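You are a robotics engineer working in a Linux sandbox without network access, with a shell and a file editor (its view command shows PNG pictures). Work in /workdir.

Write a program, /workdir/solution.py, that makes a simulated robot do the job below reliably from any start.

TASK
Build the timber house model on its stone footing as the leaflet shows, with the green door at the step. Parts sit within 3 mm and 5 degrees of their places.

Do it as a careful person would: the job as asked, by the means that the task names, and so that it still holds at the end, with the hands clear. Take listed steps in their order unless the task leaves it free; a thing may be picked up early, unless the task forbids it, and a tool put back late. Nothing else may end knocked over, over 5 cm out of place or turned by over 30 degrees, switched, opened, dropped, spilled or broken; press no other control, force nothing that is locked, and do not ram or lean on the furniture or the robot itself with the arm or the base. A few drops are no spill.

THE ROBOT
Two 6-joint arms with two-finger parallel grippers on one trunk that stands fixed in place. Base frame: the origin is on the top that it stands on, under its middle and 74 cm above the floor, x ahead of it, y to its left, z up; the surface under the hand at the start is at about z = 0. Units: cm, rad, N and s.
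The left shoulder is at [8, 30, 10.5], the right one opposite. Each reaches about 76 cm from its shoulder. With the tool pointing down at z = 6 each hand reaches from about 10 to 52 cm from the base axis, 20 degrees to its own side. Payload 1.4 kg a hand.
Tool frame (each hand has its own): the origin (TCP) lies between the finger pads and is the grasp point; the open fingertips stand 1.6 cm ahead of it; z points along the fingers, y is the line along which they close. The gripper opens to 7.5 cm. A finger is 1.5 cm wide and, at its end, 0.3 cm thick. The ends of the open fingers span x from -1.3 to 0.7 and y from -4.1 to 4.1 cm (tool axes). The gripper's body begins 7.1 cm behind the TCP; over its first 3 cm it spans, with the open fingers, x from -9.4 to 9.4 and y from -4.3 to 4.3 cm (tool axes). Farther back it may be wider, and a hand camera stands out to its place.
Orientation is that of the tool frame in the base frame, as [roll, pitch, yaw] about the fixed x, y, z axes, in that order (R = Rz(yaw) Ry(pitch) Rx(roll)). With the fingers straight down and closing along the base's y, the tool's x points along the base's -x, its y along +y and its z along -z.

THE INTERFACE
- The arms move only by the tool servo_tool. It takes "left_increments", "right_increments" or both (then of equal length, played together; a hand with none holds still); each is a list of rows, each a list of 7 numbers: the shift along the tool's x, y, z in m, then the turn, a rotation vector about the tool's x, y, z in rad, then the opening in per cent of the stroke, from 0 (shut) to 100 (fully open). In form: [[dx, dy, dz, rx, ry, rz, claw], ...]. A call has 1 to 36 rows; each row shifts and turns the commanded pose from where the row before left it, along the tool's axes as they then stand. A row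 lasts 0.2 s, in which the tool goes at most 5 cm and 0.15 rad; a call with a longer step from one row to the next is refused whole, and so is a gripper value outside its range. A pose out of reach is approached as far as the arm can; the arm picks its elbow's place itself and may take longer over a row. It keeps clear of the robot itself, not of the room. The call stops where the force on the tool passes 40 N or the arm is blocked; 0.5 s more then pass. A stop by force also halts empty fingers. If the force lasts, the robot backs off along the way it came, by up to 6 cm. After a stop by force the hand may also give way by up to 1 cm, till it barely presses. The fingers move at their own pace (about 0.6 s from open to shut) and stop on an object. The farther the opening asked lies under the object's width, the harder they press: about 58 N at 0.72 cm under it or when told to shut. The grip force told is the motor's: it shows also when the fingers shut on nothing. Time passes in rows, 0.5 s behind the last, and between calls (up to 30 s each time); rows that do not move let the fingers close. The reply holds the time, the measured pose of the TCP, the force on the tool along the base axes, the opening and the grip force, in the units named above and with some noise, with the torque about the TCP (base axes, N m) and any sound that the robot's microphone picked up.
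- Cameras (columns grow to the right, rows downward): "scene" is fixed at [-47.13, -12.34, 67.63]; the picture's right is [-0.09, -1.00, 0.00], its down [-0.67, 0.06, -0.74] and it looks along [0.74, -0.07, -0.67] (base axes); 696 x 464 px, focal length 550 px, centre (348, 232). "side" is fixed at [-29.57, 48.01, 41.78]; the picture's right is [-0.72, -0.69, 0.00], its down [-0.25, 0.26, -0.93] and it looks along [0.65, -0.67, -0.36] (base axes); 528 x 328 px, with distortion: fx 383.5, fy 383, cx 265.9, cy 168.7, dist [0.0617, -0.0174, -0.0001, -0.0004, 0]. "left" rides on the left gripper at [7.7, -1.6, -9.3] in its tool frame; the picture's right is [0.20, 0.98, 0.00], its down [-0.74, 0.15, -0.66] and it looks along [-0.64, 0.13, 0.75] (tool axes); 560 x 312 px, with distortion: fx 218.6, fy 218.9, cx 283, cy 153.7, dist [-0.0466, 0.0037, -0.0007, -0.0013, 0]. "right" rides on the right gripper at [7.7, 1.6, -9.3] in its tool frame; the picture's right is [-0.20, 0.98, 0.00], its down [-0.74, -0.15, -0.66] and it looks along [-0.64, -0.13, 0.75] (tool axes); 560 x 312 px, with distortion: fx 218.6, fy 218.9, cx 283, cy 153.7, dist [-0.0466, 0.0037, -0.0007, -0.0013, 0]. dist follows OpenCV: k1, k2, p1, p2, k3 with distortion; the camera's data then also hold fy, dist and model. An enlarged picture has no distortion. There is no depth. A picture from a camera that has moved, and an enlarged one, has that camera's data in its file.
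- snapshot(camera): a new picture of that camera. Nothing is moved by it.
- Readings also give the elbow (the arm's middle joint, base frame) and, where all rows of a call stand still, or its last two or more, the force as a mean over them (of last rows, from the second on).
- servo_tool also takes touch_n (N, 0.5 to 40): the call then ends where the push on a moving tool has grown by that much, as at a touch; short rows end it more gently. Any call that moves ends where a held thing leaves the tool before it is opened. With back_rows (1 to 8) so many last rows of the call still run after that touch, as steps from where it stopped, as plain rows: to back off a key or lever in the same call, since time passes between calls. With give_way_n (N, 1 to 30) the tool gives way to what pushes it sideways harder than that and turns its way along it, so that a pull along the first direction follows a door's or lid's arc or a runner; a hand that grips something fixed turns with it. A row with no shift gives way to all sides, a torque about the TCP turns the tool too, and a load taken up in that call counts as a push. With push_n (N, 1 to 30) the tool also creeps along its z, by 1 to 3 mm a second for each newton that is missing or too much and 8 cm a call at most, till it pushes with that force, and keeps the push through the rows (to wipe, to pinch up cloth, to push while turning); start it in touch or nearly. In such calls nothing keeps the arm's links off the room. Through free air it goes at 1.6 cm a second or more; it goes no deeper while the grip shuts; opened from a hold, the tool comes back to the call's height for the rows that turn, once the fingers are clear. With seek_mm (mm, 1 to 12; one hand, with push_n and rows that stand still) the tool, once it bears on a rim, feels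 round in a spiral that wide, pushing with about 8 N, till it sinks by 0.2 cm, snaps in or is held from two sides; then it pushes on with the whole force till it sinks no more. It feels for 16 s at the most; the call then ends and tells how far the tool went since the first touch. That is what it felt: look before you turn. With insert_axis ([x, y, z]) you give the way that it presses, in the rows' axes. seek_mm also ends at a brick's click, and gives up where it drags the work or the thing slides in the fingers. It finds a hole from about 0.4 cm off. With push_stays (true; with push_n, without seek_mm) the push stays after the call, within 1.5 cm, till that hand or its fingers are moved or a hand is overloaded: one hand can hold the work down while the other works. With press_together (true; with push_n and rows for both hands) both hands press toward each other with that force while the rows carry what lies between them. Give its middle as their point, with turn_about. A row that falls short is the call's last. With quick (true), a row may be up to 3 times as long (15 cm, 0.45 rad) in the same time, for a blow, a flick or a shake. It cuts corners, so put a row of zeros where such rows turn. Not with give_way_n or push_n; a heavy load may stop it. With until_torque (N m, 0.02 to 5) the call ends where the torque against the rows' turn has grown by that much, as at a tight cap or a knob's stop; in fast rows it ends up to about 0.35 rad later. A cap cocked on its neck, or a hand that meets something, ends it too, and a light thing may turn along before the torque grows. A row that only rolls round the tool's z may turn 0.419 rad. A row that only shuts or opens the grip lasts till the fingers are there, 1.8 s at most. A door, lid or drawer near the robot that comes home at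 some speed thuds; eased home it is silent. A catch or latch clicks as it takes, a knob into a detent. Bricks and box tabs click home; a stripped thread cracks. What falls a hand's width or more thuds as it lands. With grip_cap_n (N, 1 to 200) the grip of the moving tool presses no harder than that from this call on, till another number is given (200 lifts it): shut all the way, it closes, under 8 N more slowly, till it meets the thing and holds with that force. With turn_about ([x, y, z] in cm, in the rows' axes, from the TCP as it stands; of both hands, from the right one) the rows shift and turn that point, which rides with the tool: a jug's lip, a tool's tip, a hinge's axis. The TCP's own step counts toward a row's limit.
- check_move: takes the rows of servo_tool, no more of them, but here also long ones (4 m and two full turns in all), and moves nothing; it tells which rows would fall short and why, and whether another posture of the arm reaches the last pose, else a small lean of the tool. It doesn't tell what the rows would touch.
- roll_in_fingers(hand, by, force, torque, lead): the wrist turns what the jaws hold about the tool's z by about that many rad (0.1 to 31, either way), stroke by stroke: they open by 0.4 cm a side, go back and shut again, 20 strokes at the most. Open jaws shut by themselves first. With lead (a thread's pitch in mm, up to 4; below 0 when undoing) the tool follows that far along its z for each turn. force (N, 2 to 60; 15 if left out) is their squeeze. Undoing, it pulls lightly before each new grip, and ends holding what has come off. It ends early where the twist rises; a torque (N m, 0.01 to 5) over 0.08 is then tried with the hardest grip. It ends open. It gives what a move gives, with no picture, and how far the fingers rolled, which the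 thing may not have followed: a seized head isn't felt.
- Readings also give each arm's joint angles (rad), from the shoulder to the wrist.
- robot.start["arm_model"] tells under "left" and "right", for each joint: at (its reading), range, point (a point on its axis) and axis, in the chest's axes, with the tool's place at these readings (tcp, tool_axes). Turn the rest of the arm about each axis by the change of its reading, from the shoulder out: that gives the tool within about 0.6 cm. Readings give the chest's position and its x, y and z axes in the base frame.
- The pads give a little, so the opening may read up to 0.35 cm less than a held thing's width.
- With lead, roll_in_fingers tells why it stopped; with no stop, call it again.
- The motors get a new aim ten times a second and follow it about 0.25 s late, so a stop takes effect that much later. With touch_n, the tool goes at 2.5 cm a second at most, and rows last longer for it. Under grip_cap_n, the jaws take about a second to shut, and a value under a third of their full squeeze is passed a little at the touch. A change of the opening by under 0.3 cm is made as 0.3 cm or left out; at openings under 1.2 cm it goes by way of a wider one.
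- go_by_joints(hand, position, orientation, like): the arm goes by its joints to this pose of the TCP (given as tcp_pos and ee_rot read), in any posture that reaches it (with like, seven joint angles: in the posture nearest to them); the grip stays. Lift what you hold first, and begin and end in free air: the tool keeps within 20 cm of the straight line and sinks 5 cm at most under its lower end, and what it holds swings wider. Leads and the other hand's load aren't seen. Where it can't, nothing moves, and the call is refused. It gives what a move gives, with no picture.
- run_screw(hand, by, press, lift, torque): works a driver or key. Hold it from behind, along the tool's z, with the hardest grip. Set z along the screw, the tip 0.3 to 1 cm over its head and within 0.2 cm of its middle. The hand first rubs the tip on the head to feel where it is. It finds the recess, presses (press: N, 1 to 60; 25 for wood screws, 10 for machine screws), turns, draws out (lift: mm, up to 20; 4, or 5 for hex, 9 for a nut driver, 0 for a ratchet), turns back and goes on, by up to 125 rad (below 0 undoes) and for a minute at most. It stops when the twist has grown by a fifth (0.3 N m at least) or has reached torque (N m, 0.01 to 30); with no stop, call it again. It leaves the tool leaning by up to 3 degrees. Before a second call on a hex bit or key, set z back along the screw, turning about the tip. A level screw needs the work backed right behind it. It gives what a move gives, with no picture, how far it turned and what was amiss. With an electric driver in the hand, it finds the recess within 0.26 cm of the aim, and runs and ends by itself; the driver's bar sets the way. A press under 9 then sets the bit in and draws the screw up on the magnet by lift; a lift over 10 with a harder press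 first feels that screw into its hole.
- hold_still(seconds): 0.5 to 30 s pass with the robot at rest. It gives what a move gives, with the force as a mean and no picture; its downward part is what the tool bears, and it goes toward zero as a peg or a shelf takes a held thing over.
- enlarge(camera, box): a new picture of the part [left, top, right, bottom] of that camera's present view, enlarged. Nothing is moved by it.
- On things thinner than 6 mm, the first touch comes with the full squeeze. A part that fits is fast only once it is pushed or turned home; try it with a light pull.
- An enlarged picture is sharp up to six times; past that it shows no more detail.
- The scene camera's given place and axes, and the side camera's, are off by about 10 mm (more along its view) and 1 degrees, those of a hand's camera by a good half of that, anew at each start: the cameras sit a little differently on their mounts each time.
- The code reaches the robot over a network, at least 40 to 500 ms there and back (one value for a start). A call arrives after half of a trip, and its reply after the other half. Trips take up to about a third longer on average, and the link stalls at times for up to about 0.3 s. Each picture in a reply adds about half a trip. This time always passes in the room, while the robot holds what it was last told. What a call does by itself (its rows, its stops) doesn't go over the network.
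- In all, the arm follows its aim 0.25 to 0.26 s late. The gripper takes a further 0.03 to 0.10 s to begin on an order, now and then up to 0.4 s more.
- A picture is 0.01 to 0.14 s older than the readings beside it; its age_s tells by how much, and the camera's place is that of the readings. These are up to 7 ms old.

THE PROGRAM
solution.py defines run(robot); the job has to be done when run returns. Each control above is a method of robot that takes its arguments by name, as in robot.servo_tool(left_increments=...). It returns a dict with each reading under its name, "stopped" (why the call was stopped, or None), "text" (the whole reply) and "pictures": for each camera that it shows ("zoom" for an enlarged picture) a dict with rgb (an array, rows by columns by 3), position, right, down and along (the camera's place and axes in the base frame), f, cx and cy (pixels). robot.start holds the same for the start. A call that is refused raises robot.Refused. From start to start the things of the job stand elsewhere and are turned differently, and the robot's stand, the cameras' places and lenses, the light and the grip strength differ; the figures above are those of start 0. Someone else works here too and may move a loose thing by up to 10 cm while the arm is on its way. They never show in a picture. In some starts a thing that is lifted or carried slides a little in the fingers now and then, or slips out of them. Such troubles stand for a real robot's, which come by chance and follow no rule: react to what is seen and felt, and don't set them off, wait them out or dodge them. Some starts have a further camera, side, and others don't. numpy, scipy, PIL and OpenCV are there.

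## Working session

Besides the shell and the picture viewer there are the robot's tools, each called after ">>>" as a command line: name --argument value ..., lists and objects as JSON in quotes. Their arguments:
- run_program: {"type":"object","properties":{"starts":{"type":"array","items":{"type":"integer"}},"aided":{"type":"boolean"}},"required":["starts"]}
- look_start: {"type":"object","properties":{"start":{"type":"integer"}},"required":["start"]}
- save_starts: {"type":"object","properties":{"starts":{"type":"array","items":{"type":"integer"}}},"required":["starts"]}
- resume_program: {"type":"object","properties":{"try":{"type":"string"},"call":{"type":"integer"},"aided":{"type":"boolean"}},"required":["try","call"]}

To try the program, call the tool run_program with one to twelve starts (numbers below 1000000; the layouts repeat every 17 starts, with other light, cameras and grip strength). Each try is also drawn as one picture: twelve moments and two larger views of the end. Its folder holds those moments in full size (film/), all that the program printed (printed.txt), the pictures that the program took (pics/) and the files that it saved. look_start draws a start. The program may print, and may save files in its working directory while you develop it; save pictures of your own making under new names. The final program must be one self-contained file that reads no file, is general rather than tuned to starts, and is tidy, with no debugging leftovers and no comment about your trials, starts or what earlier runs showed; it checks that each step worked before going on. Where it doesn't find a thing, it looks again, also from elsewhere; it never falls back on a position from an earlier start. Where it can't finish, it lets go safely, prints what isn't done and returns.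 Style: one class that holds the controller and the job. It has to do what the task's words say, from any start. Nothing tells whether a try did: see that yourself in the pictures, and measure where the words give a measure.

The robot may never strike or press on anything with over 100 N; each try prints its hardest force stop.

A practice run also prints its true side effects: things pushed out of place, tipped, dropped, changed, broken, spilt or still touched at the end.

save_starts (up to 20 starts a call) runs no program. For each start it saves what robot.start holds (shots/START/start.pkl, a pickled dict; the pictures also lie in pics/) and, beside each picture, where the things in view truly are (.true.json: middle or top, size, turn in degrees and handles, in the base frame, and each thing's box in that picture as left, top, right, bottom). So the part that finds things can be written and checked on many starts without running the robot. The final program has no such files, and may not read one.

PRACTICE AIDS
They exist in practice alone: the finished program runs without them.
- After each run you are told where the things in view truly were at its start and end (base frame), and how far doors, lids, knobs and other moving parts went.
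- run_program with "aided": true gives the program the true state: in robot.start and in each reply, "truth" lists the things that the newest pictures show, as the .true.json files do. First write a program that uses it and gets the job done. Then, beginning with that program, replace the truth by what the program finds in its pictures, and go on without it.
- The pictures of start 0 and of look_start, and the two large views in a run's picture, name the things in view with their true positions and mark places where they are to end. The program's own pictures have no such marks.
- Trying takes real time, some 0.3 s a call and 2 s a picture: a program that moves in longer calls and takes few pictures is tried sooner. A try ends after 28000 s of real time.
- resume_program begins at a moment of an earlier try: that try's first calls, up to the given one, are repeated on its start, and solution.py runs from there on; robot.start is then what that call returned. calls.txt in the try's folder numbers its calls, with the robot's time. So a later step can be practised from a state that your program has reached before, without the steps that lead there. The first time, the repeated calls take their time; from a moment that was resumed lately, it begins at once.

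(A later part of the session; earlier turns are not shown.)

```bash
cd /workdir; for r in $(ls -d runs/0{25,27,29,31,32}_start* ); do n=${r##*start}; [ $((n%17)) = 15 ] && echo $r $(grep -E "^PLAN (10|9) end wall" $r/log.txt | cut -c6-60 | tr '\n' '|'); done; awk '/PLAN 10 end wall place/{s=1} s' runs/037_start134/log.txt | head -90 | cut -c1-170 | grep -v "^      \[d" ; ls runs/037_start134/st_* | tr '\n' ' ' | sed 's/runs.037_start134.//g'
```

```text
runs/027_start15
runs/029_start83 10 end wall pick left 7.2 [41.9 26. 0.6] direct |10 end wall place left 3.4 [41.7 26. 4.2] direct |9 end wall pick left 1.2 [39.4 15.2 0.6] direct |9 end wall place left -13.1 [39.3 15.3 4. ] [16. -4. |9 end wall pick right 7.5 [16.2 -4.4 0. ] direct |9 end wall place right 3.6 [16.1 -4.5 3.6] direct |
runs/031_start100 10 end wall pick left 7.2 [42.7 25.9 0.6] direct |10 end wall place left 3.4 [42.6 25.9 4.2] direct |9 end wall pick left 1.4 [40.2 15.2 0.6] direct |9 end wall place left -1.4 [40.2 15.2 4.1] direct |
runs/032_start117 10 end wall pick left 7.3 [42.5 25.9 0.6] direct |10 end wall place left 3.1 [42.2 25.9 4.1] direct |9 end wall pick left 1.4 [40. 15.1 0.6] direct |9 end wall place left -3.8 [39.8 15.2 4. ] direct |
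PLAN 10 end wall place left 3.4 [42.9 25.7  4.3] direct 
   misfit [ 0.53 10.61  0.89] 48.6 0.93 [-1.2  1.6 -1.8]
      steered 0.07 [ 0.  2.  0.  1. -1.  1.]
   misfit [0.09 8.99 0.28] 48.7 0.92 [ 1.1 -1.7  1.2]
   misfit [0.07 7.01 0.33] 46.4 0.87 [ 2.2 -1.2  1.2]
   misfit [0.03 5.67 0.2 ] 40.7 0.87 [ 1.1 -1.1  1.1]
   misfit [0.03 4.28 0.17] 37.6 0.86 [ 1.8 -0.6  1.5]
   misfit [0.07 0.   0.37] 18.3 0.79 [ 0.5 -0.8  2.8]
   released [ 0.04 -0.06 -0.   -0.    0.    0.  ] 38.4 0.79
=== call 538 clock 826 cpu 235
PLAN 9 end wall pick left 1.2 [40.5 15.   0.6] direct 
   approach 0 [0. 0. 0.] True
   hover 15.0 0.98
   hover 14.8 0.94
      steered 0.09 [ 1. -5.  8. -7.  0. -3.]
   hover 14.7 0.9
      steered 0.07 [ 1. -5.  8. -7.  1. -3.]
   picked -0.37 0.53 [0. 0. 1.]
=== call 554 clock 850 cpu 239
PLAN 9 end wall place left -12.4 [40.3 15.1  4. ] [26.  4. 13.] HANDOVER
   hover 9.8 0.96
   hover 9.8 0.89
      steered 0.05 [  0.  -5.   8. -10.  -1.   6.]
   hover 10.5 0.91
      steered 0.02 [  1.  -6.   9. -12.   2.   8.]
   picked -0.19 0.55 [ 0.24 -0.84  0.48]
=== call 574 clock 906 cpu 353
PLAN 9 end wall place right -4.5 [27.1  1.7 13.1] direct 
   misfit [ 0.07 10.22  1.08] 39.6 0.96 [ 0.8  1.1 -0.3]
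      steered 0.08 [-1.  2. -2.  7. -2.  7.]
   misfit [0.12 8.94 0.52] 38.0 0.95 [-0.4 -1.   0.7]
   misfit [0.03 6.88 0.48] 35.6 0.94 [0.  0.4 0.7]
   misfit [0.09 5.46 0.6 ] 30.8 0.98 [ 0.2 -0.1  1. ]
   misfit [0.04 4.41 0.09] 28.7 0.95 [ 0.8 -0.1  1.2]
   STOPPED stopped in row 8 (right hand): the force on the tool changed by as much as was asked; the commanded pose now lies on the row's line, as far along as the tool g
   short [ 0.88 -0.07  2.47 -0.36  0.84  0.37] [ 0.87  0.01  2.51 -0.35  0.76  0.41]
TROUBLE the right arm was stopped: stopped in row 8 (right hand): the force on the tool changed by as much as was asked; the commanded pose now lies on the row's line, as
=== call 607 clock 967 cpu 382
PLAN 9 end wall place right -9.4 [42.4 -8.6 12.4] direct 
   doubt [('window wall', 23, -0.08), ('post', 39, 0.1)]
   misfit [0.66 9.58 4.99] 35.7 0.9 [-0.5  0.  -0.7]
      steered 0.06 [-3. -3.  4. -5. -5. -3.]
   doubt [('window wall', 23, -0.08), ('post', 38, 0.14)]
   misfit [0.12 9.1  0.47] 37.5 0.91 [0.1 0.3 1.3]
   doubt [('window wall', 28, -0.04), ('post', 39, 0.09), ('post', 15, 0.14)]
   misfit [0.1  6.92 0.69] 39.0 0.93 [0.6 0.2 0.7]
   doubt [('window wall', 30, 0.18), ('post', 15, 0.09)]
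   misfit [0.13 5.65 0.73] 35.4 0.94 [0.  1.1 0.2]
   doubt [('window wall', 33, 0.16), ('post', 31, 0.14), ('post', 16, 0.12)]
   misfit [0.1  4.39 0.63] 30.7 0.96 [0.3 0.6 1.1]
   STOPPED stopped in row 6 (right hand): the force on the tool changed by as much as was asked; the commanded pose now lies on the row's line, as far along as the tool g
   short [ 0.89 -0.06  2.51 -0.46  0.85  0.32] [ 0.88  0.04  2.57 -0.54  0.81  0.35]
TROUBLE the right arm was stopped: stopped in row 6 (right hand): the force on the tool changed by as much as was asked; the commanded pose now lies on the row's line, as
=== call 642 clock 1038 cpu 481
REVIEW window wall [45.2 -2.4  2. ]
   study window wall 2 21.7 0.96
   -> True [45.2 -2.5  2. ] [ 0.   -0.08  1.  ]
REVIEW post [45.2 -8.5  0.8]
   study post 2 [] 0.23
post []
st_1002.pkl st_1042.pkl st_1045.pkl st_1091.pkl st_1109.pkl st_1142.pkl st_1161.pkl st_1195.pkl st_1212.pkl st_1241.pkl st_1259.pkl st_128.pkl st_1295.pkl st_1314.pkl st_1346.pkl st_1364.pkl st_1422.pkl st_143.pkl st_1442.pkl st_1468.pkl st_176.pkl st_193.pkl st_221.pkl st_238.pkl st_271.pkl st_288.pkl st_308.pkl st_311.pkl st_320.pkl st_323.pkl st_351.pkl st_369.pkl st_399.pkl st_415.pkl st_432.pkl st_435.pkl st_479.pkl st_496.pkl st_538.pkl st_554.pkl st_574.pkl st_604.pkl st_607.pkl st_639.pkl st_642.pkl st_699.pkl st_729.pkl st_741.pkl st_742.pkl st_769.pkl st_799.pkl st_844.pkl st_875.pkl st_893.pkl st_935.pkl st_955.pkl st_999.pkl 
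```

```bash
cd /workdir; ls; wc -l src/*.py; cat mk mkfinal; ls runs | tail -20
```

```text
dev.py
ed.py
exp
lg
mk
mkfinal
mont.py
pics
py
runs
shots
show
solution.py
src
start0
sumdrop
v
   575 src/a_math.py
   181 src/b_pic.py
   301 src/c_filter.py
   244 src/d_move.py
   522 src/e_find.py
   198 src/f_plan.py
   307 src/g_job.py
  2328 total
#!/bin/bash
cd /workdir; cat src/*.py exp/dbg.py > solution.py; [ -n "$1" ] && cat exp/$1.py >> solution.py; python3 -m pyflakes solution.py 2>/dev/null; python3 -c "import ast;ast.parse(open('solution.py').read())"
#!/bin/bash
cd /workdir; cat src/*.py exp/fin.py | grep -v '# DEBUG' > solution.py; python3 -c "import ast;ast.parse(open('solution.py').read())"; awk 'length>120{print FILENAME": "FNR" "length}' solution.py
032_start96
032_start97
033_start1
034_start2
034_start9
035_start116
036_start14
036_start5
037_start120
037_start121
037_start122
037_start123
037_start129
037_start130
037_start131
037_start132
037_start133
037_start134
037_start135
037_start136
```

```bash
cd /workdir; cat src/f_plan.py
```

```text
    # ------------------------------------------------------------ choosing grasps

    def rise(self, thing, pose, tools, ways):
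        """How far out along their ways from these tool poses the fingers are clear of the thing at this pose."""
        tips = (tools @ [*TIP, 1])[..., :3]
        return np.maximum((ways @ apply(pose, thing.shape.corners).T).max(-1) - (tips * ways).sum(-1) + HOVER, 3.5)

    def grasps(self, thing):
        """The ways to hold a thing; where it is held, that one as it truly is."""
        poses = PARTS[thing.kind].grasps.copy()
        for arm in self.arms:
            if arm.held is thing:
                poses[arm.grasp] = inv(thing.local)
        return poses

    def ease(self, arm, thing, pose, approach=APPROACHES[0], fitting=False):
        """For each grasp, how easily the arm comes straight to the thing at this pose; -inf where it can't.

        Fitting, the thing comes down with the hand into its place on the house.
        """
        part, grasps = PARTS[thing.kind], self.grasps(thing)
        tools = skewed(pose @ grasps, approach.skew) if approach.skewed else pose @ grasps
        worth, level = np.full(len(tools), -np.inf), np.abs(tools[:, 2, 1])
        suits = part.firm | (not fitting) | ((np.arange(len(tools)) == arm.grasp) & (arm.held is thing))
        usable = np.flatnonzero((level < 0.95) & (tools[:, 2, 2] < 0.1) & suits)
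        usable = usable[joint_room(inverse(inv(self.shoulder(arm)) @ tools[usable])) > -0.1]
        if approach.skewed and len(usable):
            squared = apply(tools[usable] @ inv(grasps[usable]), thing.shape.skin)
            usable = usable[np.minimum(distance(self.scene([thing]), squared, 1.0), squared[..., 2]).min(1) > -0.35]
        if not len(usable):
            return worth
        tools = tools[usable]
        ways = UP if fitting else way_out(tools, approach.slant)
        top = np.maximum(self.rise(thing, pose, tools, ways), fitting * (part.passes + HOVER))
        heights = np.linspace(0, 1, 4)[:, None] * top
        heights[1] = part.enters + 0.4 if fitting else 1.5
        angles = self.solve(arm, along(ways, heights) @ tools)
        lean = np.linalg.norm((self.shoulder(arm) @ forward(angles) - tools)[..., :3, :3], axis=(2, 3)) / np.sqrt(2)
        room = joint_room(self.readings_for(arm, angles)).min(0)
        reached = (room > 0.02) & (lean[:2].max(0) < 0.02) & (lean[3] < 0.35)
        scene = self.scene([thing]) + [(thing.shape, pose)]
        clear = np.zeros(len(tools))
        for width in set(part.widths[usable[reached]]):
            some = reached & (part.widths[usable] == width)
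            gap = min(width + approach.leeway, STROKE)
            around = self.clearance(arm, angles[:, some].reshape(-1, 6), gap, scene, alone=True)
            clear[some] = around.reshape(4, -1).min(0)
        clear[(clear > 0.05) & ~part.firm[usable]] += 0.2  # makeshift grips are meant to graze
        reach = np.linalg.norm(tools[:, :2, 3] - arm.shoulder[:2, 3], axis=1)
        merit = (np.interp(clear, [0.05, 0.3, 0.9], [-12, 0.6, 1.8]) + np.interp(room, [0.02, 0.035, 0.2], [-5, 0.2, 1])
                 - 3 * lean[3] - 1.5 * tools[:, 2, 2] - 0.01 * reach - 2 * level[usable] - approach.drawback)
        for earlier in [tool for mover, tool in self.attempts if mover is arm]:
            off = inv(earlier) @ pose @ grasps[usable]
            merit -= 3 * np.exp(-(np.linalg.norm(off[:, :3, 3], axis=1) / 5) ** 2 - (angle_of(off) / 0.45) ** 2)
        worth[usable] = np.where(clear > 0.05, merit, -np.inf)
        return worth - part.drawbacks

    def eases(self, thing, pose, **options):
        return np.array([self.ease(arm, thing, pose, **options) for arm in self.arms])

    def approaches(self, thing):
        return APPROACHES[:1] if thing.parent else APPROACHES

    def picks(self, thing):
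        """The same for taking the thing from where it is; in a hand, it has its grasp."""
        indices = np.arange(len(PARTS[thing.kind].grasps))
        worths = np.where([(indices == arm.grasp) & (arm.held is thing) for arm in self.arms], 0, -np.inf)
        if not np.isfinite(worths).any():
            for approach in self.approaches(thing):
                if not approach.skewed or (worths > 0).sum() < 12:
                    worths = np.maximum(worths, self.eases(thing, self.pose(thing), approach=approach))
        return worths

    def make_plan(self, thing, worths, parent=None, goal=None):
        """The best of the worths by arm and grasp, to bring the thing to the goal in the parent's frame."""
        arm, index = np.unravel_index(worths.argmax(), worths.shape)
        return Record(thing=thing, arm=self.arms[arm], index=index, grasp=self.grasps(thing)[index], taker=None,
                      width=PARTS[thing.kind].widths[index], parent=parent, goal=goal, worth=worths.max())

    def free_spots(self, thing, pick, count):
        """Poses for a thing on the free table, near an arm that can pick it: upright, or lying flat as it does now."""
        shape = thing.shape
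        lying = resting(shape, laid_flat(shape, self.pose(thing)))
        rests = [np.eye(4), lying] if apply(lying, shape.corners)[:, 2].max() < 2.5 else [np.eye(4)]
        x, y, yaw = self.random.uniform([0, -50, 0], [55, 50, 2 * np.pi], (60 * count, 3)).T
        spots = shift(x, y) @ turn(2, yaw) @ np.resize(rests, (len(x), 4, 4))
        grid = [np.linspace(low, high, 2 + int((high - low) / 3)) for low, high in zip(shape.low, shape.high)]
        points = apply(spots, np.array(list(itertools.product(*grid))))
        inside = (points[..., :2] @ self.bounds[:, :2].T + self.bounds[:, 2] < -OVERHANG).all((1, 2))
        shoulders = [arm.shoulder[:2, 3] for arm, worths in zip(self.arms, pick) if np.isfinite(worths).any()]
        near = (np.abs(cdist(np.c_[x, y], shoulders) - 33) < 13).any(1)
        spots, points = spots[inside & near], points[inside & near]
        to_mast = np.linalg.norm(points[..., :2], axis=-1).min(1) - 8
        room = np.minimum(distance(self.scene([thing]), points).min(1), to_mast)
        best = np.argsort(-np.minimum(room, 5) + 1.5 * self.random.random(len(room)))[:count]
        return spots[best[room[best] > 2]]

    def stopovers(self, thing, pick, fit, count):
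        """Plans to set the thing down where it can be taken anew, once or twice over."""
        spots = [*self.free_spots(thing, pick, count), *thing.spots]
        if not spots:
            return []
        stops = np.array([self.eases(thing, spot) for spot in spots])
        if thing.kind.endswith("wall"):  # a wall stands badly by itself
            stops -= DETOUR / 2
        onward = (stops + fit).max((1, 2))
        further = np.array([((stops + stop).max((1, 2)) + onward).max() for stop in stops]) - DETOUR
        return [self.make_plan(thing, pick + stop + rest - DETOUR, None, spot)
                for spot, stop, rest in zip(spots, stops, np.maximum(onward, further))]

    def handovers(self, thing, pick, fit, count):
        """Plans to pass the thing to the other hand, which may in turn pass it back."""
        part, grasps = PARTS[thing.kind], self.grasps(thing)
        rankings = [*pick, *fit, *[np.where(part.firm, 0, -np.inf)] * 2]
        some = np.unique([np.argsort(3 * self.random.random(len(grasps)) - worth)[:count] for worth in rankings])
        hands = np.array([self.hand_balls(self.arms[0], min(width + LEEWAY, STROKE)) for width in part.widths[some]])
        centres, radii = apply(grasps[some], hands[..., :3]), hands[0, :, 3]
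        apart = np.array([((cdist(hand, centres.reshape(-1, 3)) - radii[:, None]).min(0).reshape(len(some), -1)
                           - radii).min(1) for hand in centres])
        room = (distance([(thing.shape, np.eye(4))], centres) - radii).min(1)
        diverging = grasps[some, :3, 2] @ grasps[some, :3, 2].T < 0.6
        passing = np.where((apart > 0.4) & diverging & (room > 0.25) & part.firm[some],
                           2 * np.minimum(apart, 1.5) - DETOUR, -np.inf)
        value = fit[:, some]
        value = np.maximum(value, (passing + value[::-1, None]).max(2))
        worths = pick[:, some, None] + passing + value[::-1, None]
        plans = []
        for flat in np.argsort(self.random.random(worths.size) - worths.ravel())[:count // 2]:
            side, gives, takes = np.unravel_index(flat, worths.shape)
            if np.isfinite(worths[side, gives, takes]) and sum(np.isfinite(plan.worth) for plan in plans) < 4:
                chosen = np.full((2, *pick.shape), -np.inf)
                chosen[0, side, some[gives]] = chosen[1, 1 - side, some[takes]] = worths[side, gives, takes]
                plan, taker = (self.make_plan(thing, worth) for worth in chosen)
                merit, plan.goal = self.meeting(plan, taker)
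                plan.taker, plan.worth = taker, plan.worth + merit
                plans.append(plan)
        return plans

    def meeting(self, giver, taker):
        """(merit, pose) of a place in the air where two arms hold a thing at once; best low over the bare table."""
        thing, scene = giver.thing, self.scene([giver.thing])
        poses = self.shoulder(giver.arm) @ forward(self.postures(giver.arm, 8000)) @ inv(giver.grasp)
        poses = poses[(poses @ taker.grasp)[:, 2, 2] < 0.1]
        angles = [inverse(inv(self.shoulder(plan.arm)) @ poses @ plan.grasp @ shift(z=[[0], [-8]]))
                  for plan in (giver, taker)]
        room = joint_room(np.array(angles)).min((0, 1))
        best = np.argsort(0.004 * poses[:, 2, 3] - np.minimum(room, 0.2))[:60]
        best = best[room[best] > 0.08]
        if not len(best):
            return -np.inf, None
        points = apply(poses[best], thing.shape.skin[::2])
        clear = np.minimum(distance(scene, points), points[..., 2]).min(1)
        bodies = []
        for plan, own in zip((giver, taker), angles):
            around = self.clearance(plan.arm, own[:, best].reshape(-1, 6), STROKE, scene, alone=True)
            clear = np.minimum(clear, around.reshape(2, -1).min(0))
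            centres, radii = self.balls(plan.arm, own[0, best], 0)
            bodies.append(centres)
        gaps = np.linalg.norm(bodies[0][:, :, None] - bodies[1][:, None], axis=-1) - radii - radii[:, None]
        clear = np.minimum(clear, np.minimum(gaps[:, -17:].min((1, 2)), gaps[:, :, -17:].min((1, 2))) - 2)
        below = distance(scene, points * [1, 1, 0]).min(1)
        merit = (np.where(clear > 1.5, 0.4 * np.minimum(clear, 4.5), -np.inf) + 5 * np.minimum(room[best], 0.2)
                 + 0.15 * np.minimum(below, 6) - 0.04 * poses[best, 2, 3])
        return merit.max(), poses[best[merit.argmax()]]

    def sacrifices(self, things, picks, places):
        """For each of like things, what it costs to do without it at these later places."""
        if len(things) < 2:
            return [0]
        goals = self.pose(self.things[0]) @ np.reshape(places, (-1, 1, 4, 4)) @ PARTS[things[0].kind].turns
        fits = [np.max([self.eases(things[0], goal, fitting=True) for goal in turned], axis=0) for turned in goals]
        worths = np.array([[max((pick + fit).max(), INDIRECT) for fit in fits] for pick in picks])
        rests = [np.delete(worths, k, axis=0) for k in range(len(things))]
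        totals = np.array([rest[linear_sum_assignment(rest, maximize=True)].sum() for rest in rests])
        return totals.max() - totals

    def choose(self, things, place, *later):
        """The next move that brings one of the things to its place, or to where it gets another grasp."""
        footing, kind = self.things[0], things[0].kind
        goals = place @ PARTS[kind].turns
        picks = [self.picks(thing) for thing in things]
        picks = [pick - cost for pick, cost in zip(picks, self.sacrifices(things, picks, later))]
        fits = [[self.eases(thing, self.pose(footing) @ goal, fitting=True) for goal in goals] for thing in things]
        plans = [self.make_plan(thing, pick + fit, footing, goal)
                 for thing, pick, own in zip(things, picks, fits) for fit, goal in zip(own, goals)]
        for detours, count, enough in ((None, 0, 0), (self.stopovers, 30, -3), (self.handovers, 20, -6),
                                       (self.stopovers, 100, -9), (self.handovers, 40, -np.inf)):
            for thing, pick, own in zip(things, picks, fits):
                if detours and np.isfinite(pick).any():
                    plans += detours(thing, pick, np.max(own, axis=0), count)
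            best = max(plans, key=lambda plan: plan.worth)
            if best.worth > enough:
                best.thing.spots = [] if best.parent or best.taker else [best.goal]
                return best
        for thing in things:
            thing.sure = False
        raise RuntimeError(f"no grasp brings the {kind} to its place")
```

```bash
cd /workdir; cat src/g_job.py
```

```text
    # ------------------------------------------------------------ handling

    def see(self, views, may_slide=True):
        """Fit what is known to the views. Things that do not show as they should are left out, and noted."""
        if not views:
            return
        held = self.held()
        for thing in held:
            self.doubt(thing, 0.3 * IN_HAND)
        before = self.belief()
        self.fit(views)
        astray = [thing for thing in self.all_but(held) if thing.match < 0.32 - 2.5 / max(thing.shown, 1)]
        loose = [thing for thing in held if may_slide and thing.shown > 5 and thing.match < 0.7]
        if astray or loose:
            print('   doubt', [(t.kind, round(float(t.shown)), round(float(t.match), 2)) for t in astray + loose])  # DEBUG
            supports = [thing.shown * (thing.match - 0.45) for thing in loose]
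            self.restore(before)
            self.fit(views, self.all_but(astray + loose))
            for thing, support in zip(loose, supports):
                self.follow(thing, views, support)
        for post in self.of_kind("post"):
            if post.shown > 8 and post.match > 0.6 and self.read_grooves(post, views):
                print('   TURNED', post.grooves)  # DEBUG
                astray.append(post)
        latest = max(thing.step or 0 for thing in self.things)
        for thing in astray:
            built_in = thing.step is not None and thing.step < latest - 4
            thing.sure = built_in or hasattr(thing.parent, "shoulder")

    def follow(self, thing, views, support):
        """Fit a held part to the views, as having slid in the fingers where that has clearly more support."""
        arm, before = thing.parent, self.belief()
        down = -unit(self.pose(arm)[2, :3] * [1, 0, 1])
        guesses = [(thing.kind, shift(*TIP) @ turn(1, angle * DEG) @ shift(*(way * down - TIP)) @ thing.local)
                   for way in (-0.8, 0, 0.8, 1.6, 2.4) for angle in (-26, -13, 0, 13, 26)]
        outcomes = self.try_out(thing, guesses, views, SLID, arm)
        print('   follow', round(support, 1), outcomes and (round(outcomes[0][0], 1), to_twist(thing.local @ inv(guesses[7][1])).round(2)))  # DEBUG
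        if not outcomes or outcomes[0][0] < support + 3 + 0.05 * thing.shown:
            self.restore(before)
            self.fit(views, [thing])

    def pick(self, plan):
        arm, thing, pose = plan.arm, plan.thing, self.pose(plan.thing)
        approach, grasp, way = APPROACHES[0], plan.grasp, -(pose @ plan.grasp)[:3, 2]
        if not self.held():
            approach = max(self.approaches(thing), key=lambda one: self.ease(arm, thing, pose, one)[plan.index])
            grasp = inv(pose) @ skewed(pose @ grasp, approach.skew)
            way = way_out(pose @ grasp, approach.slant)
            print('   approach', approach.slant, to_twist(approach.skew)[3:] / DEG, PARTS[thing.kind].firm[plan.index])  # DEBUG
        rise = self.rise(thing, pose, pose @ grasp, way)

        def target(height):
            return along(way, height) @ self.pose(thing) @ grasp

        def check(views):
            self.see(views)
            print('   hover', round(thing.shown, 1), round(thing.match, 2))  # DEBUG
            if not thing.sure or (thing.shown > 4 and thing.match < 0.3 - 0.1 * self.troubles):
                thing.sure = False
                raise RuntimeError(f"the {thing.kind} is not where it was")

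        if not self.held():
            delivery = self.pose(plan.parent) @ plan.goal @ plan.grasp
            self.make_way(arm, self.solve(arm, np.array([target(rise), delivery])))
            for member in [thing] + [other for other in self.things if other is thing.parent]:
                self.doubt(member, 0.3 * member.spread)
        self.set_gap(arm, plan.width + approach.leeway)
        self.travel(arm, *self.solve(arm, target([rise, 0])))
        arm.way = way
        check([self.overview(camera) for camera in (arm, *self.fixed)])
        for _ in range(2):
            check(self.close_ups(self.outline(thing), [arm]))
            self.steer(arm, target(rise - 1.2), TIP + [[0, 0, 0], [3, 0, 0]], 0.15)
        thing.sure = False
        self.slide(arm, target(0))
        self.set_gap(arm, 0, grip_cap_n=GRIP_FORCE)
        print('   picked', round((self.pose(arm) - target(0))[:3, 3] @ way, 2), arm.stance.gap, way)  # DEBUG
        if abs(arm.stance.gap + 0.05 - plan.width) > 0.25:
            self.set_gap(arm, max(plan.width, arm.stance.gap) + LEEWAY)
            raise RuntimeError(f"the {thing.kind} is not gripped")
        self.take_hold(plan)
        giver = self.other(arm)
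        if giver.held:
            giver.way = -self.pose(giver)[:3, 2]
            self.let_go(giver)
        else:
            self.withdraw(arm, rise)
        self.see(self.close_ups(self.outline(thing), [arm, *self.fixed], 2.5))
        self.withdraw(arm)

    def take_hold(self, plan):
        """The pads have squared and centred the part."""
        arm, thing = plan.arm, plan.thing
        local = shift(*-TIP) @ inv(self.pose(arm)) @ self.pose(thing)
        normal = local[:3, :3] @ PARTS[thing.kind].normals[plan.index]
        skew = np.cross(normal * np.sign(normal[1]), [0, 1, 0])
        local = from_twist(np.r_[0, 0, 0, skew]) @ local
        local[1, 3] -= (local @ plan.grasp @ [*TIP, 1])[1]
        self.attach(thing, arm, shift(*TIP) @ local, IN_HAND + np.r_[0, 0, 0, 0.5 * np.abs(skew)])
        arm.held, arm.grasp, thing.sure, thing.step, thing.stray = thing, plan.index, True, None, False

    def let_go(self, arm):
        thing, arm.held = arm.held, None
        self.set_gap(arm, arm.stance.gap + LEEWAY)
        self.withdraw(arm, self.rise(thing, self.pose(thing), self.pose(arm), arm.way))

    def hand_over(self, plan):
        arm, thing = plan.arm, plan.thing
        angles = self.solve(arm, plan.goal @ inv(thing.local))
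        self.make_way(arm, angles)
        self.travel(arm, angles)
        self.pick(plan.taker)

    def misfit(self, plan):
        """How far the corners of the part's foot are aside from their places and above them, and how it is turned."""
        foot, pose, goal = self.foot(plan.thing), self.pose(plan.thing), self.pose(plan.parent) @ plan.goal
        offsets = apply(pose, foot) - apply(goal, foot)
        return Record(aside=np.linalg.norm(offsets[:, :2], axis=1).max(), above=offsets[:, 2].mean(),
                      turned=angle_of(inv(goal) @ pose))

    def foot(self, thing):
        return block(*0.8 * thing.shape.high[:2], 0, 0)[::2]

    def place(self, plan):
        arm, thing, part = plan.arm, plan.thing, PARTS[plan.thing.kind]
        passes, enters = (part.passes, part.enters) if plan.parent else (1, 0)

        def target(height):
            return shift(z=height) @ self.pose(plan.parent) @ plan.goal @ inv(thing.local)

        def points(height):
            skin = apply(self.pose(plan.parent) @ plan.goal, thing.shape.skin)
            skin = skin[skin[:, 2] < skin[:, 2].min() + 5]
            return np.vstack([skin + [0, 0, height], skin * [1, 1, 0] + [0, 0, skin[:, 2].min() + enters - 1]])

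        def check():
            above = self.misfit(plan).above
            self.see(self.close_ups(points(above), self.cameras.values(), 1.5), above > enters - 0.5)
            misfit, slide = self.misfit(plan), shift(*-TIP) @ thing.local @ plan.grasp @ shift(*TIP)
            print('   misfit', np.round([misfit.aside, misfit.above, misfit.turned / DEG], 2), round(thing.shown, 1), round(thing.match, 2), arm.force)  # DEBUG
            if misfit.above > enters - 0.5:
                if not self.things[0].sure:
                    raise RuntimeError("the footing is not where it was")
                if thing.match < 0.25:
                    raise RuntimeError(f"the {thing.kind} is not seen in the hand")
                if np.linalg.norm(slide[:3, 3]) > 0.7 or angle_of(slide) > 6 * DEG:
                    raise RuntimeError(f"the {thing.kind} has slid in the fingers")
            return misfit

        def line_up(height):
            for attempt in range(5):
                self.steer(arm, target(height), apply(thing.local, self.foot(thing)), 0.08 if plan.parent else 0.2)
                misfit = check()
                if misfit.aside < (0.11 + 0.02 * attempt if plan.parent else 0.6) + misfit.turned:
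                    return
            raise RuntimeError(f"the {thing.kind} does not line up")

        def sink(height):
            self.slide(arm, target(height))
            misfit = check()
            stuck = misfit.above > height + 0.45 or misfit.turned > 5 * DEG
            if stuck and (misfit.above > enters - 0.5 or self.troubles < 2):
                raise RuntimeError(f"the {thing.kind} does not go in")
            return misfit

        self.make_way(arm, self.solve(arm, target(np.array([0, passes + HOVER]))))
        self.travel(arm, *self.solve(arm, target(np.array([passes + HOVER, 0]))))
        arm.sinks = np.arange(0, passes + HOVER + 2, 2.5)
        self.face(self.other(arm), points(enters + 0.4), [self.eye(arm)], [thing], 35)
        arm.sinks = [0]
        for member in self.family(self.things[0]):
            self.doubt(member, 0.1 * member.spread)
        self.see([self.overview(camera) for camera in self.arms])
        check()
        if passes > enters + 1:
            line_up(passes + 0.5)
        if passes <= enters + 1 or sink(enters + 0.4).aside > 0.1:
            line_up(enters + 0.4)
        for height in (enters - 0.9, enters - 2.2):
            if height > 0.05:
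                sink(max(height, 0.25))
        sink(-0.1)
        self.release(plan)

    def release(self, plan):
        arm, thing = plan.arm, plan.thing
        pose = self.pose(thing)
        thing.spots = []
        if plan.parent:
            self.attach(thing, plan.parent, shift(z=max(self.misfit(plan).above, 0) / 2) @ plan.goal, SET_DOWN)
        else:
            self.attach(thing, None, shift(*(pose - plan.goal)[:2, 3]) @ plan.goal, ON_TABLE)
        self.let_go(arm)
        self.see(self.close_ups(self.outline(thing), self.cameras.values()))
        thing.sure = thing.sure and thing.match > 0.45
        print('   released', to_twist(inv(plan.goal) @ thing.local).round(2), round(thing.shown, 1), round(thing.match, 2))  # DEBUG

    # ------------------------------------------------------------ the job

    def undone(self):
        """The steps whose part does not sit in its place. A part that was seen to sit there gets more leeway."""
        steps = []
        for step, (kind, place) in enumerate(STEPS):
            for thing in self.of_kind(kind):
                off = shift(*-thing.shape.middle) @ inv(self.pose(self.things[0]) @ place @ PARTS[kind].turns)
                off = off @ self.pose(thing) @ shift(*thing.shape.middle)
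                error = np.maximum(np.linalg.norm(off[:, :3, 3], axis=1) / 0.25, angle_of(off) / (4.2 * DEG)).min()
                if thing.parent is self.things[0] and error < (2 if thing.step == step else 1):
                    thing.step = step
                    break
                if thing.step == step:
                    thing.step = None
            else:
                steps.append((kind, place))
        return steps

    def advance(self):
        """Make the next move. Returns whether one was left to make."""
        self.review()
        steps = self.undone()
        if not steps:
            return False
        things = [thing for thing in self.of_kind(steps[0][0]) if thing.step is None]
        things = self.held() or [thing for thing in things if thing.stray and self.troubles < 3] or things
        plan = self.choose(things, *[place for kind, place in steps if kind == things[0].kind])
        print('PLAN', len(steps), plan.thing.kind, 'place' if plan.arm.held else 'pick', plan.arm.name, round(plan.worth, 1), self.pose(plan.thing)[:3, 3].round(1), 'direct' if plan.parent else plan.goal[:3, 3].round(0), 'HANDOVER' if plan.taker else '')  # DEBUG
        target = self.pose(plan.parent) @ plan.goal if plan.arm.held else self.pose(plan.thing)
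        self.attempts.append((plan.arm, target @ plan.grasp))
        if not plan.arm.held:
            self.pick(plan)
        elif plan.taker:
            self.hand_over(plan)
        else:
            self.place(plan)
        self.attempts.pop()
        if len(self.undone()) < len(steps):
            self.attempts = []
        return True

    def recover(self):
        """After a trouble: note what has slipped out of the fingers, and get the hands clear."""
        self.take_readings(self.robot.hold_still(seconds=1))
        self.headroom = -np.inf
        for stance in self.stances:
            self.remove(stance)
        for arm in self.arms:
            arm.sinks = [0]
            if arm.held:
                thing = arm.held
                thing.sure = arm.stance.gap > EMPTY
                if not thing.sure:
                    self.attach(thing, None, self.pose(thing), FALLING)
                    arm.held = None
        for arm in self.arms:
            self.withdraw(arm)
        if self.troubles % 4 == 0:
            for arm in self.arms:
                self.try_travel(arm, PARKED)

    def build(self):
        for arm in self.arms:
            self.unfold(arm)
        for _ in range(100):
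            try:
                if self.troubles:
                    self.recover()
                if not self.surveyed:
                    self.survey()
                elif not self.advance():
                    break
                self.troubles = 0
            except self.mishaps as trouble:
                print('TROUBLE', trouble)  # DEBUG
                self.troubles += 1
                if self.troubles > 9:
                    raise

    def set_down(self):
        """Put what a hand still holds on a free spot; failing that, lower it till it touches."""
        for thing in self.held():
            arm = thing.parent
            with contextlib.suppress(*self.mishaps):
                pick = self.picks(thing)
                plans = [self.make_plan(thing, pick + self.eases(thing, spot), None, spot)
                         for spot in self.free_spots(thing, pick, 100)]
                self.place(max(plans, key=lambda plan: plan.worth))
            if arm.held:
                arm.way = UP
                with contextlib.suppress(*self.mishaps):
                    self.slide(arm, shift(z=-self.outline(thing)[:, 2].min()) @ self.pose(arm))
                self.attach(thing, None, self.pose(thing), ON_TABLE)
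                self.let_go(arm)

    def work(self):
        try:
            self.build()
        except self.mishaps as trouble:
            print("Stopped:", trouble)
            for remedy in (self.recover, self.set_down):
                with contextlib.suppress(*self.mishaps):
                    remedy()
        for arm in self.arms:
            with contextlib.suppress(*self.mishaps):
                self.make_way(arm, self.angles(arm))
        left = [kind for kind, _ in self.undone()]
        print("Not in place: " + ", ".join(left) if left else "The house is built.")
```

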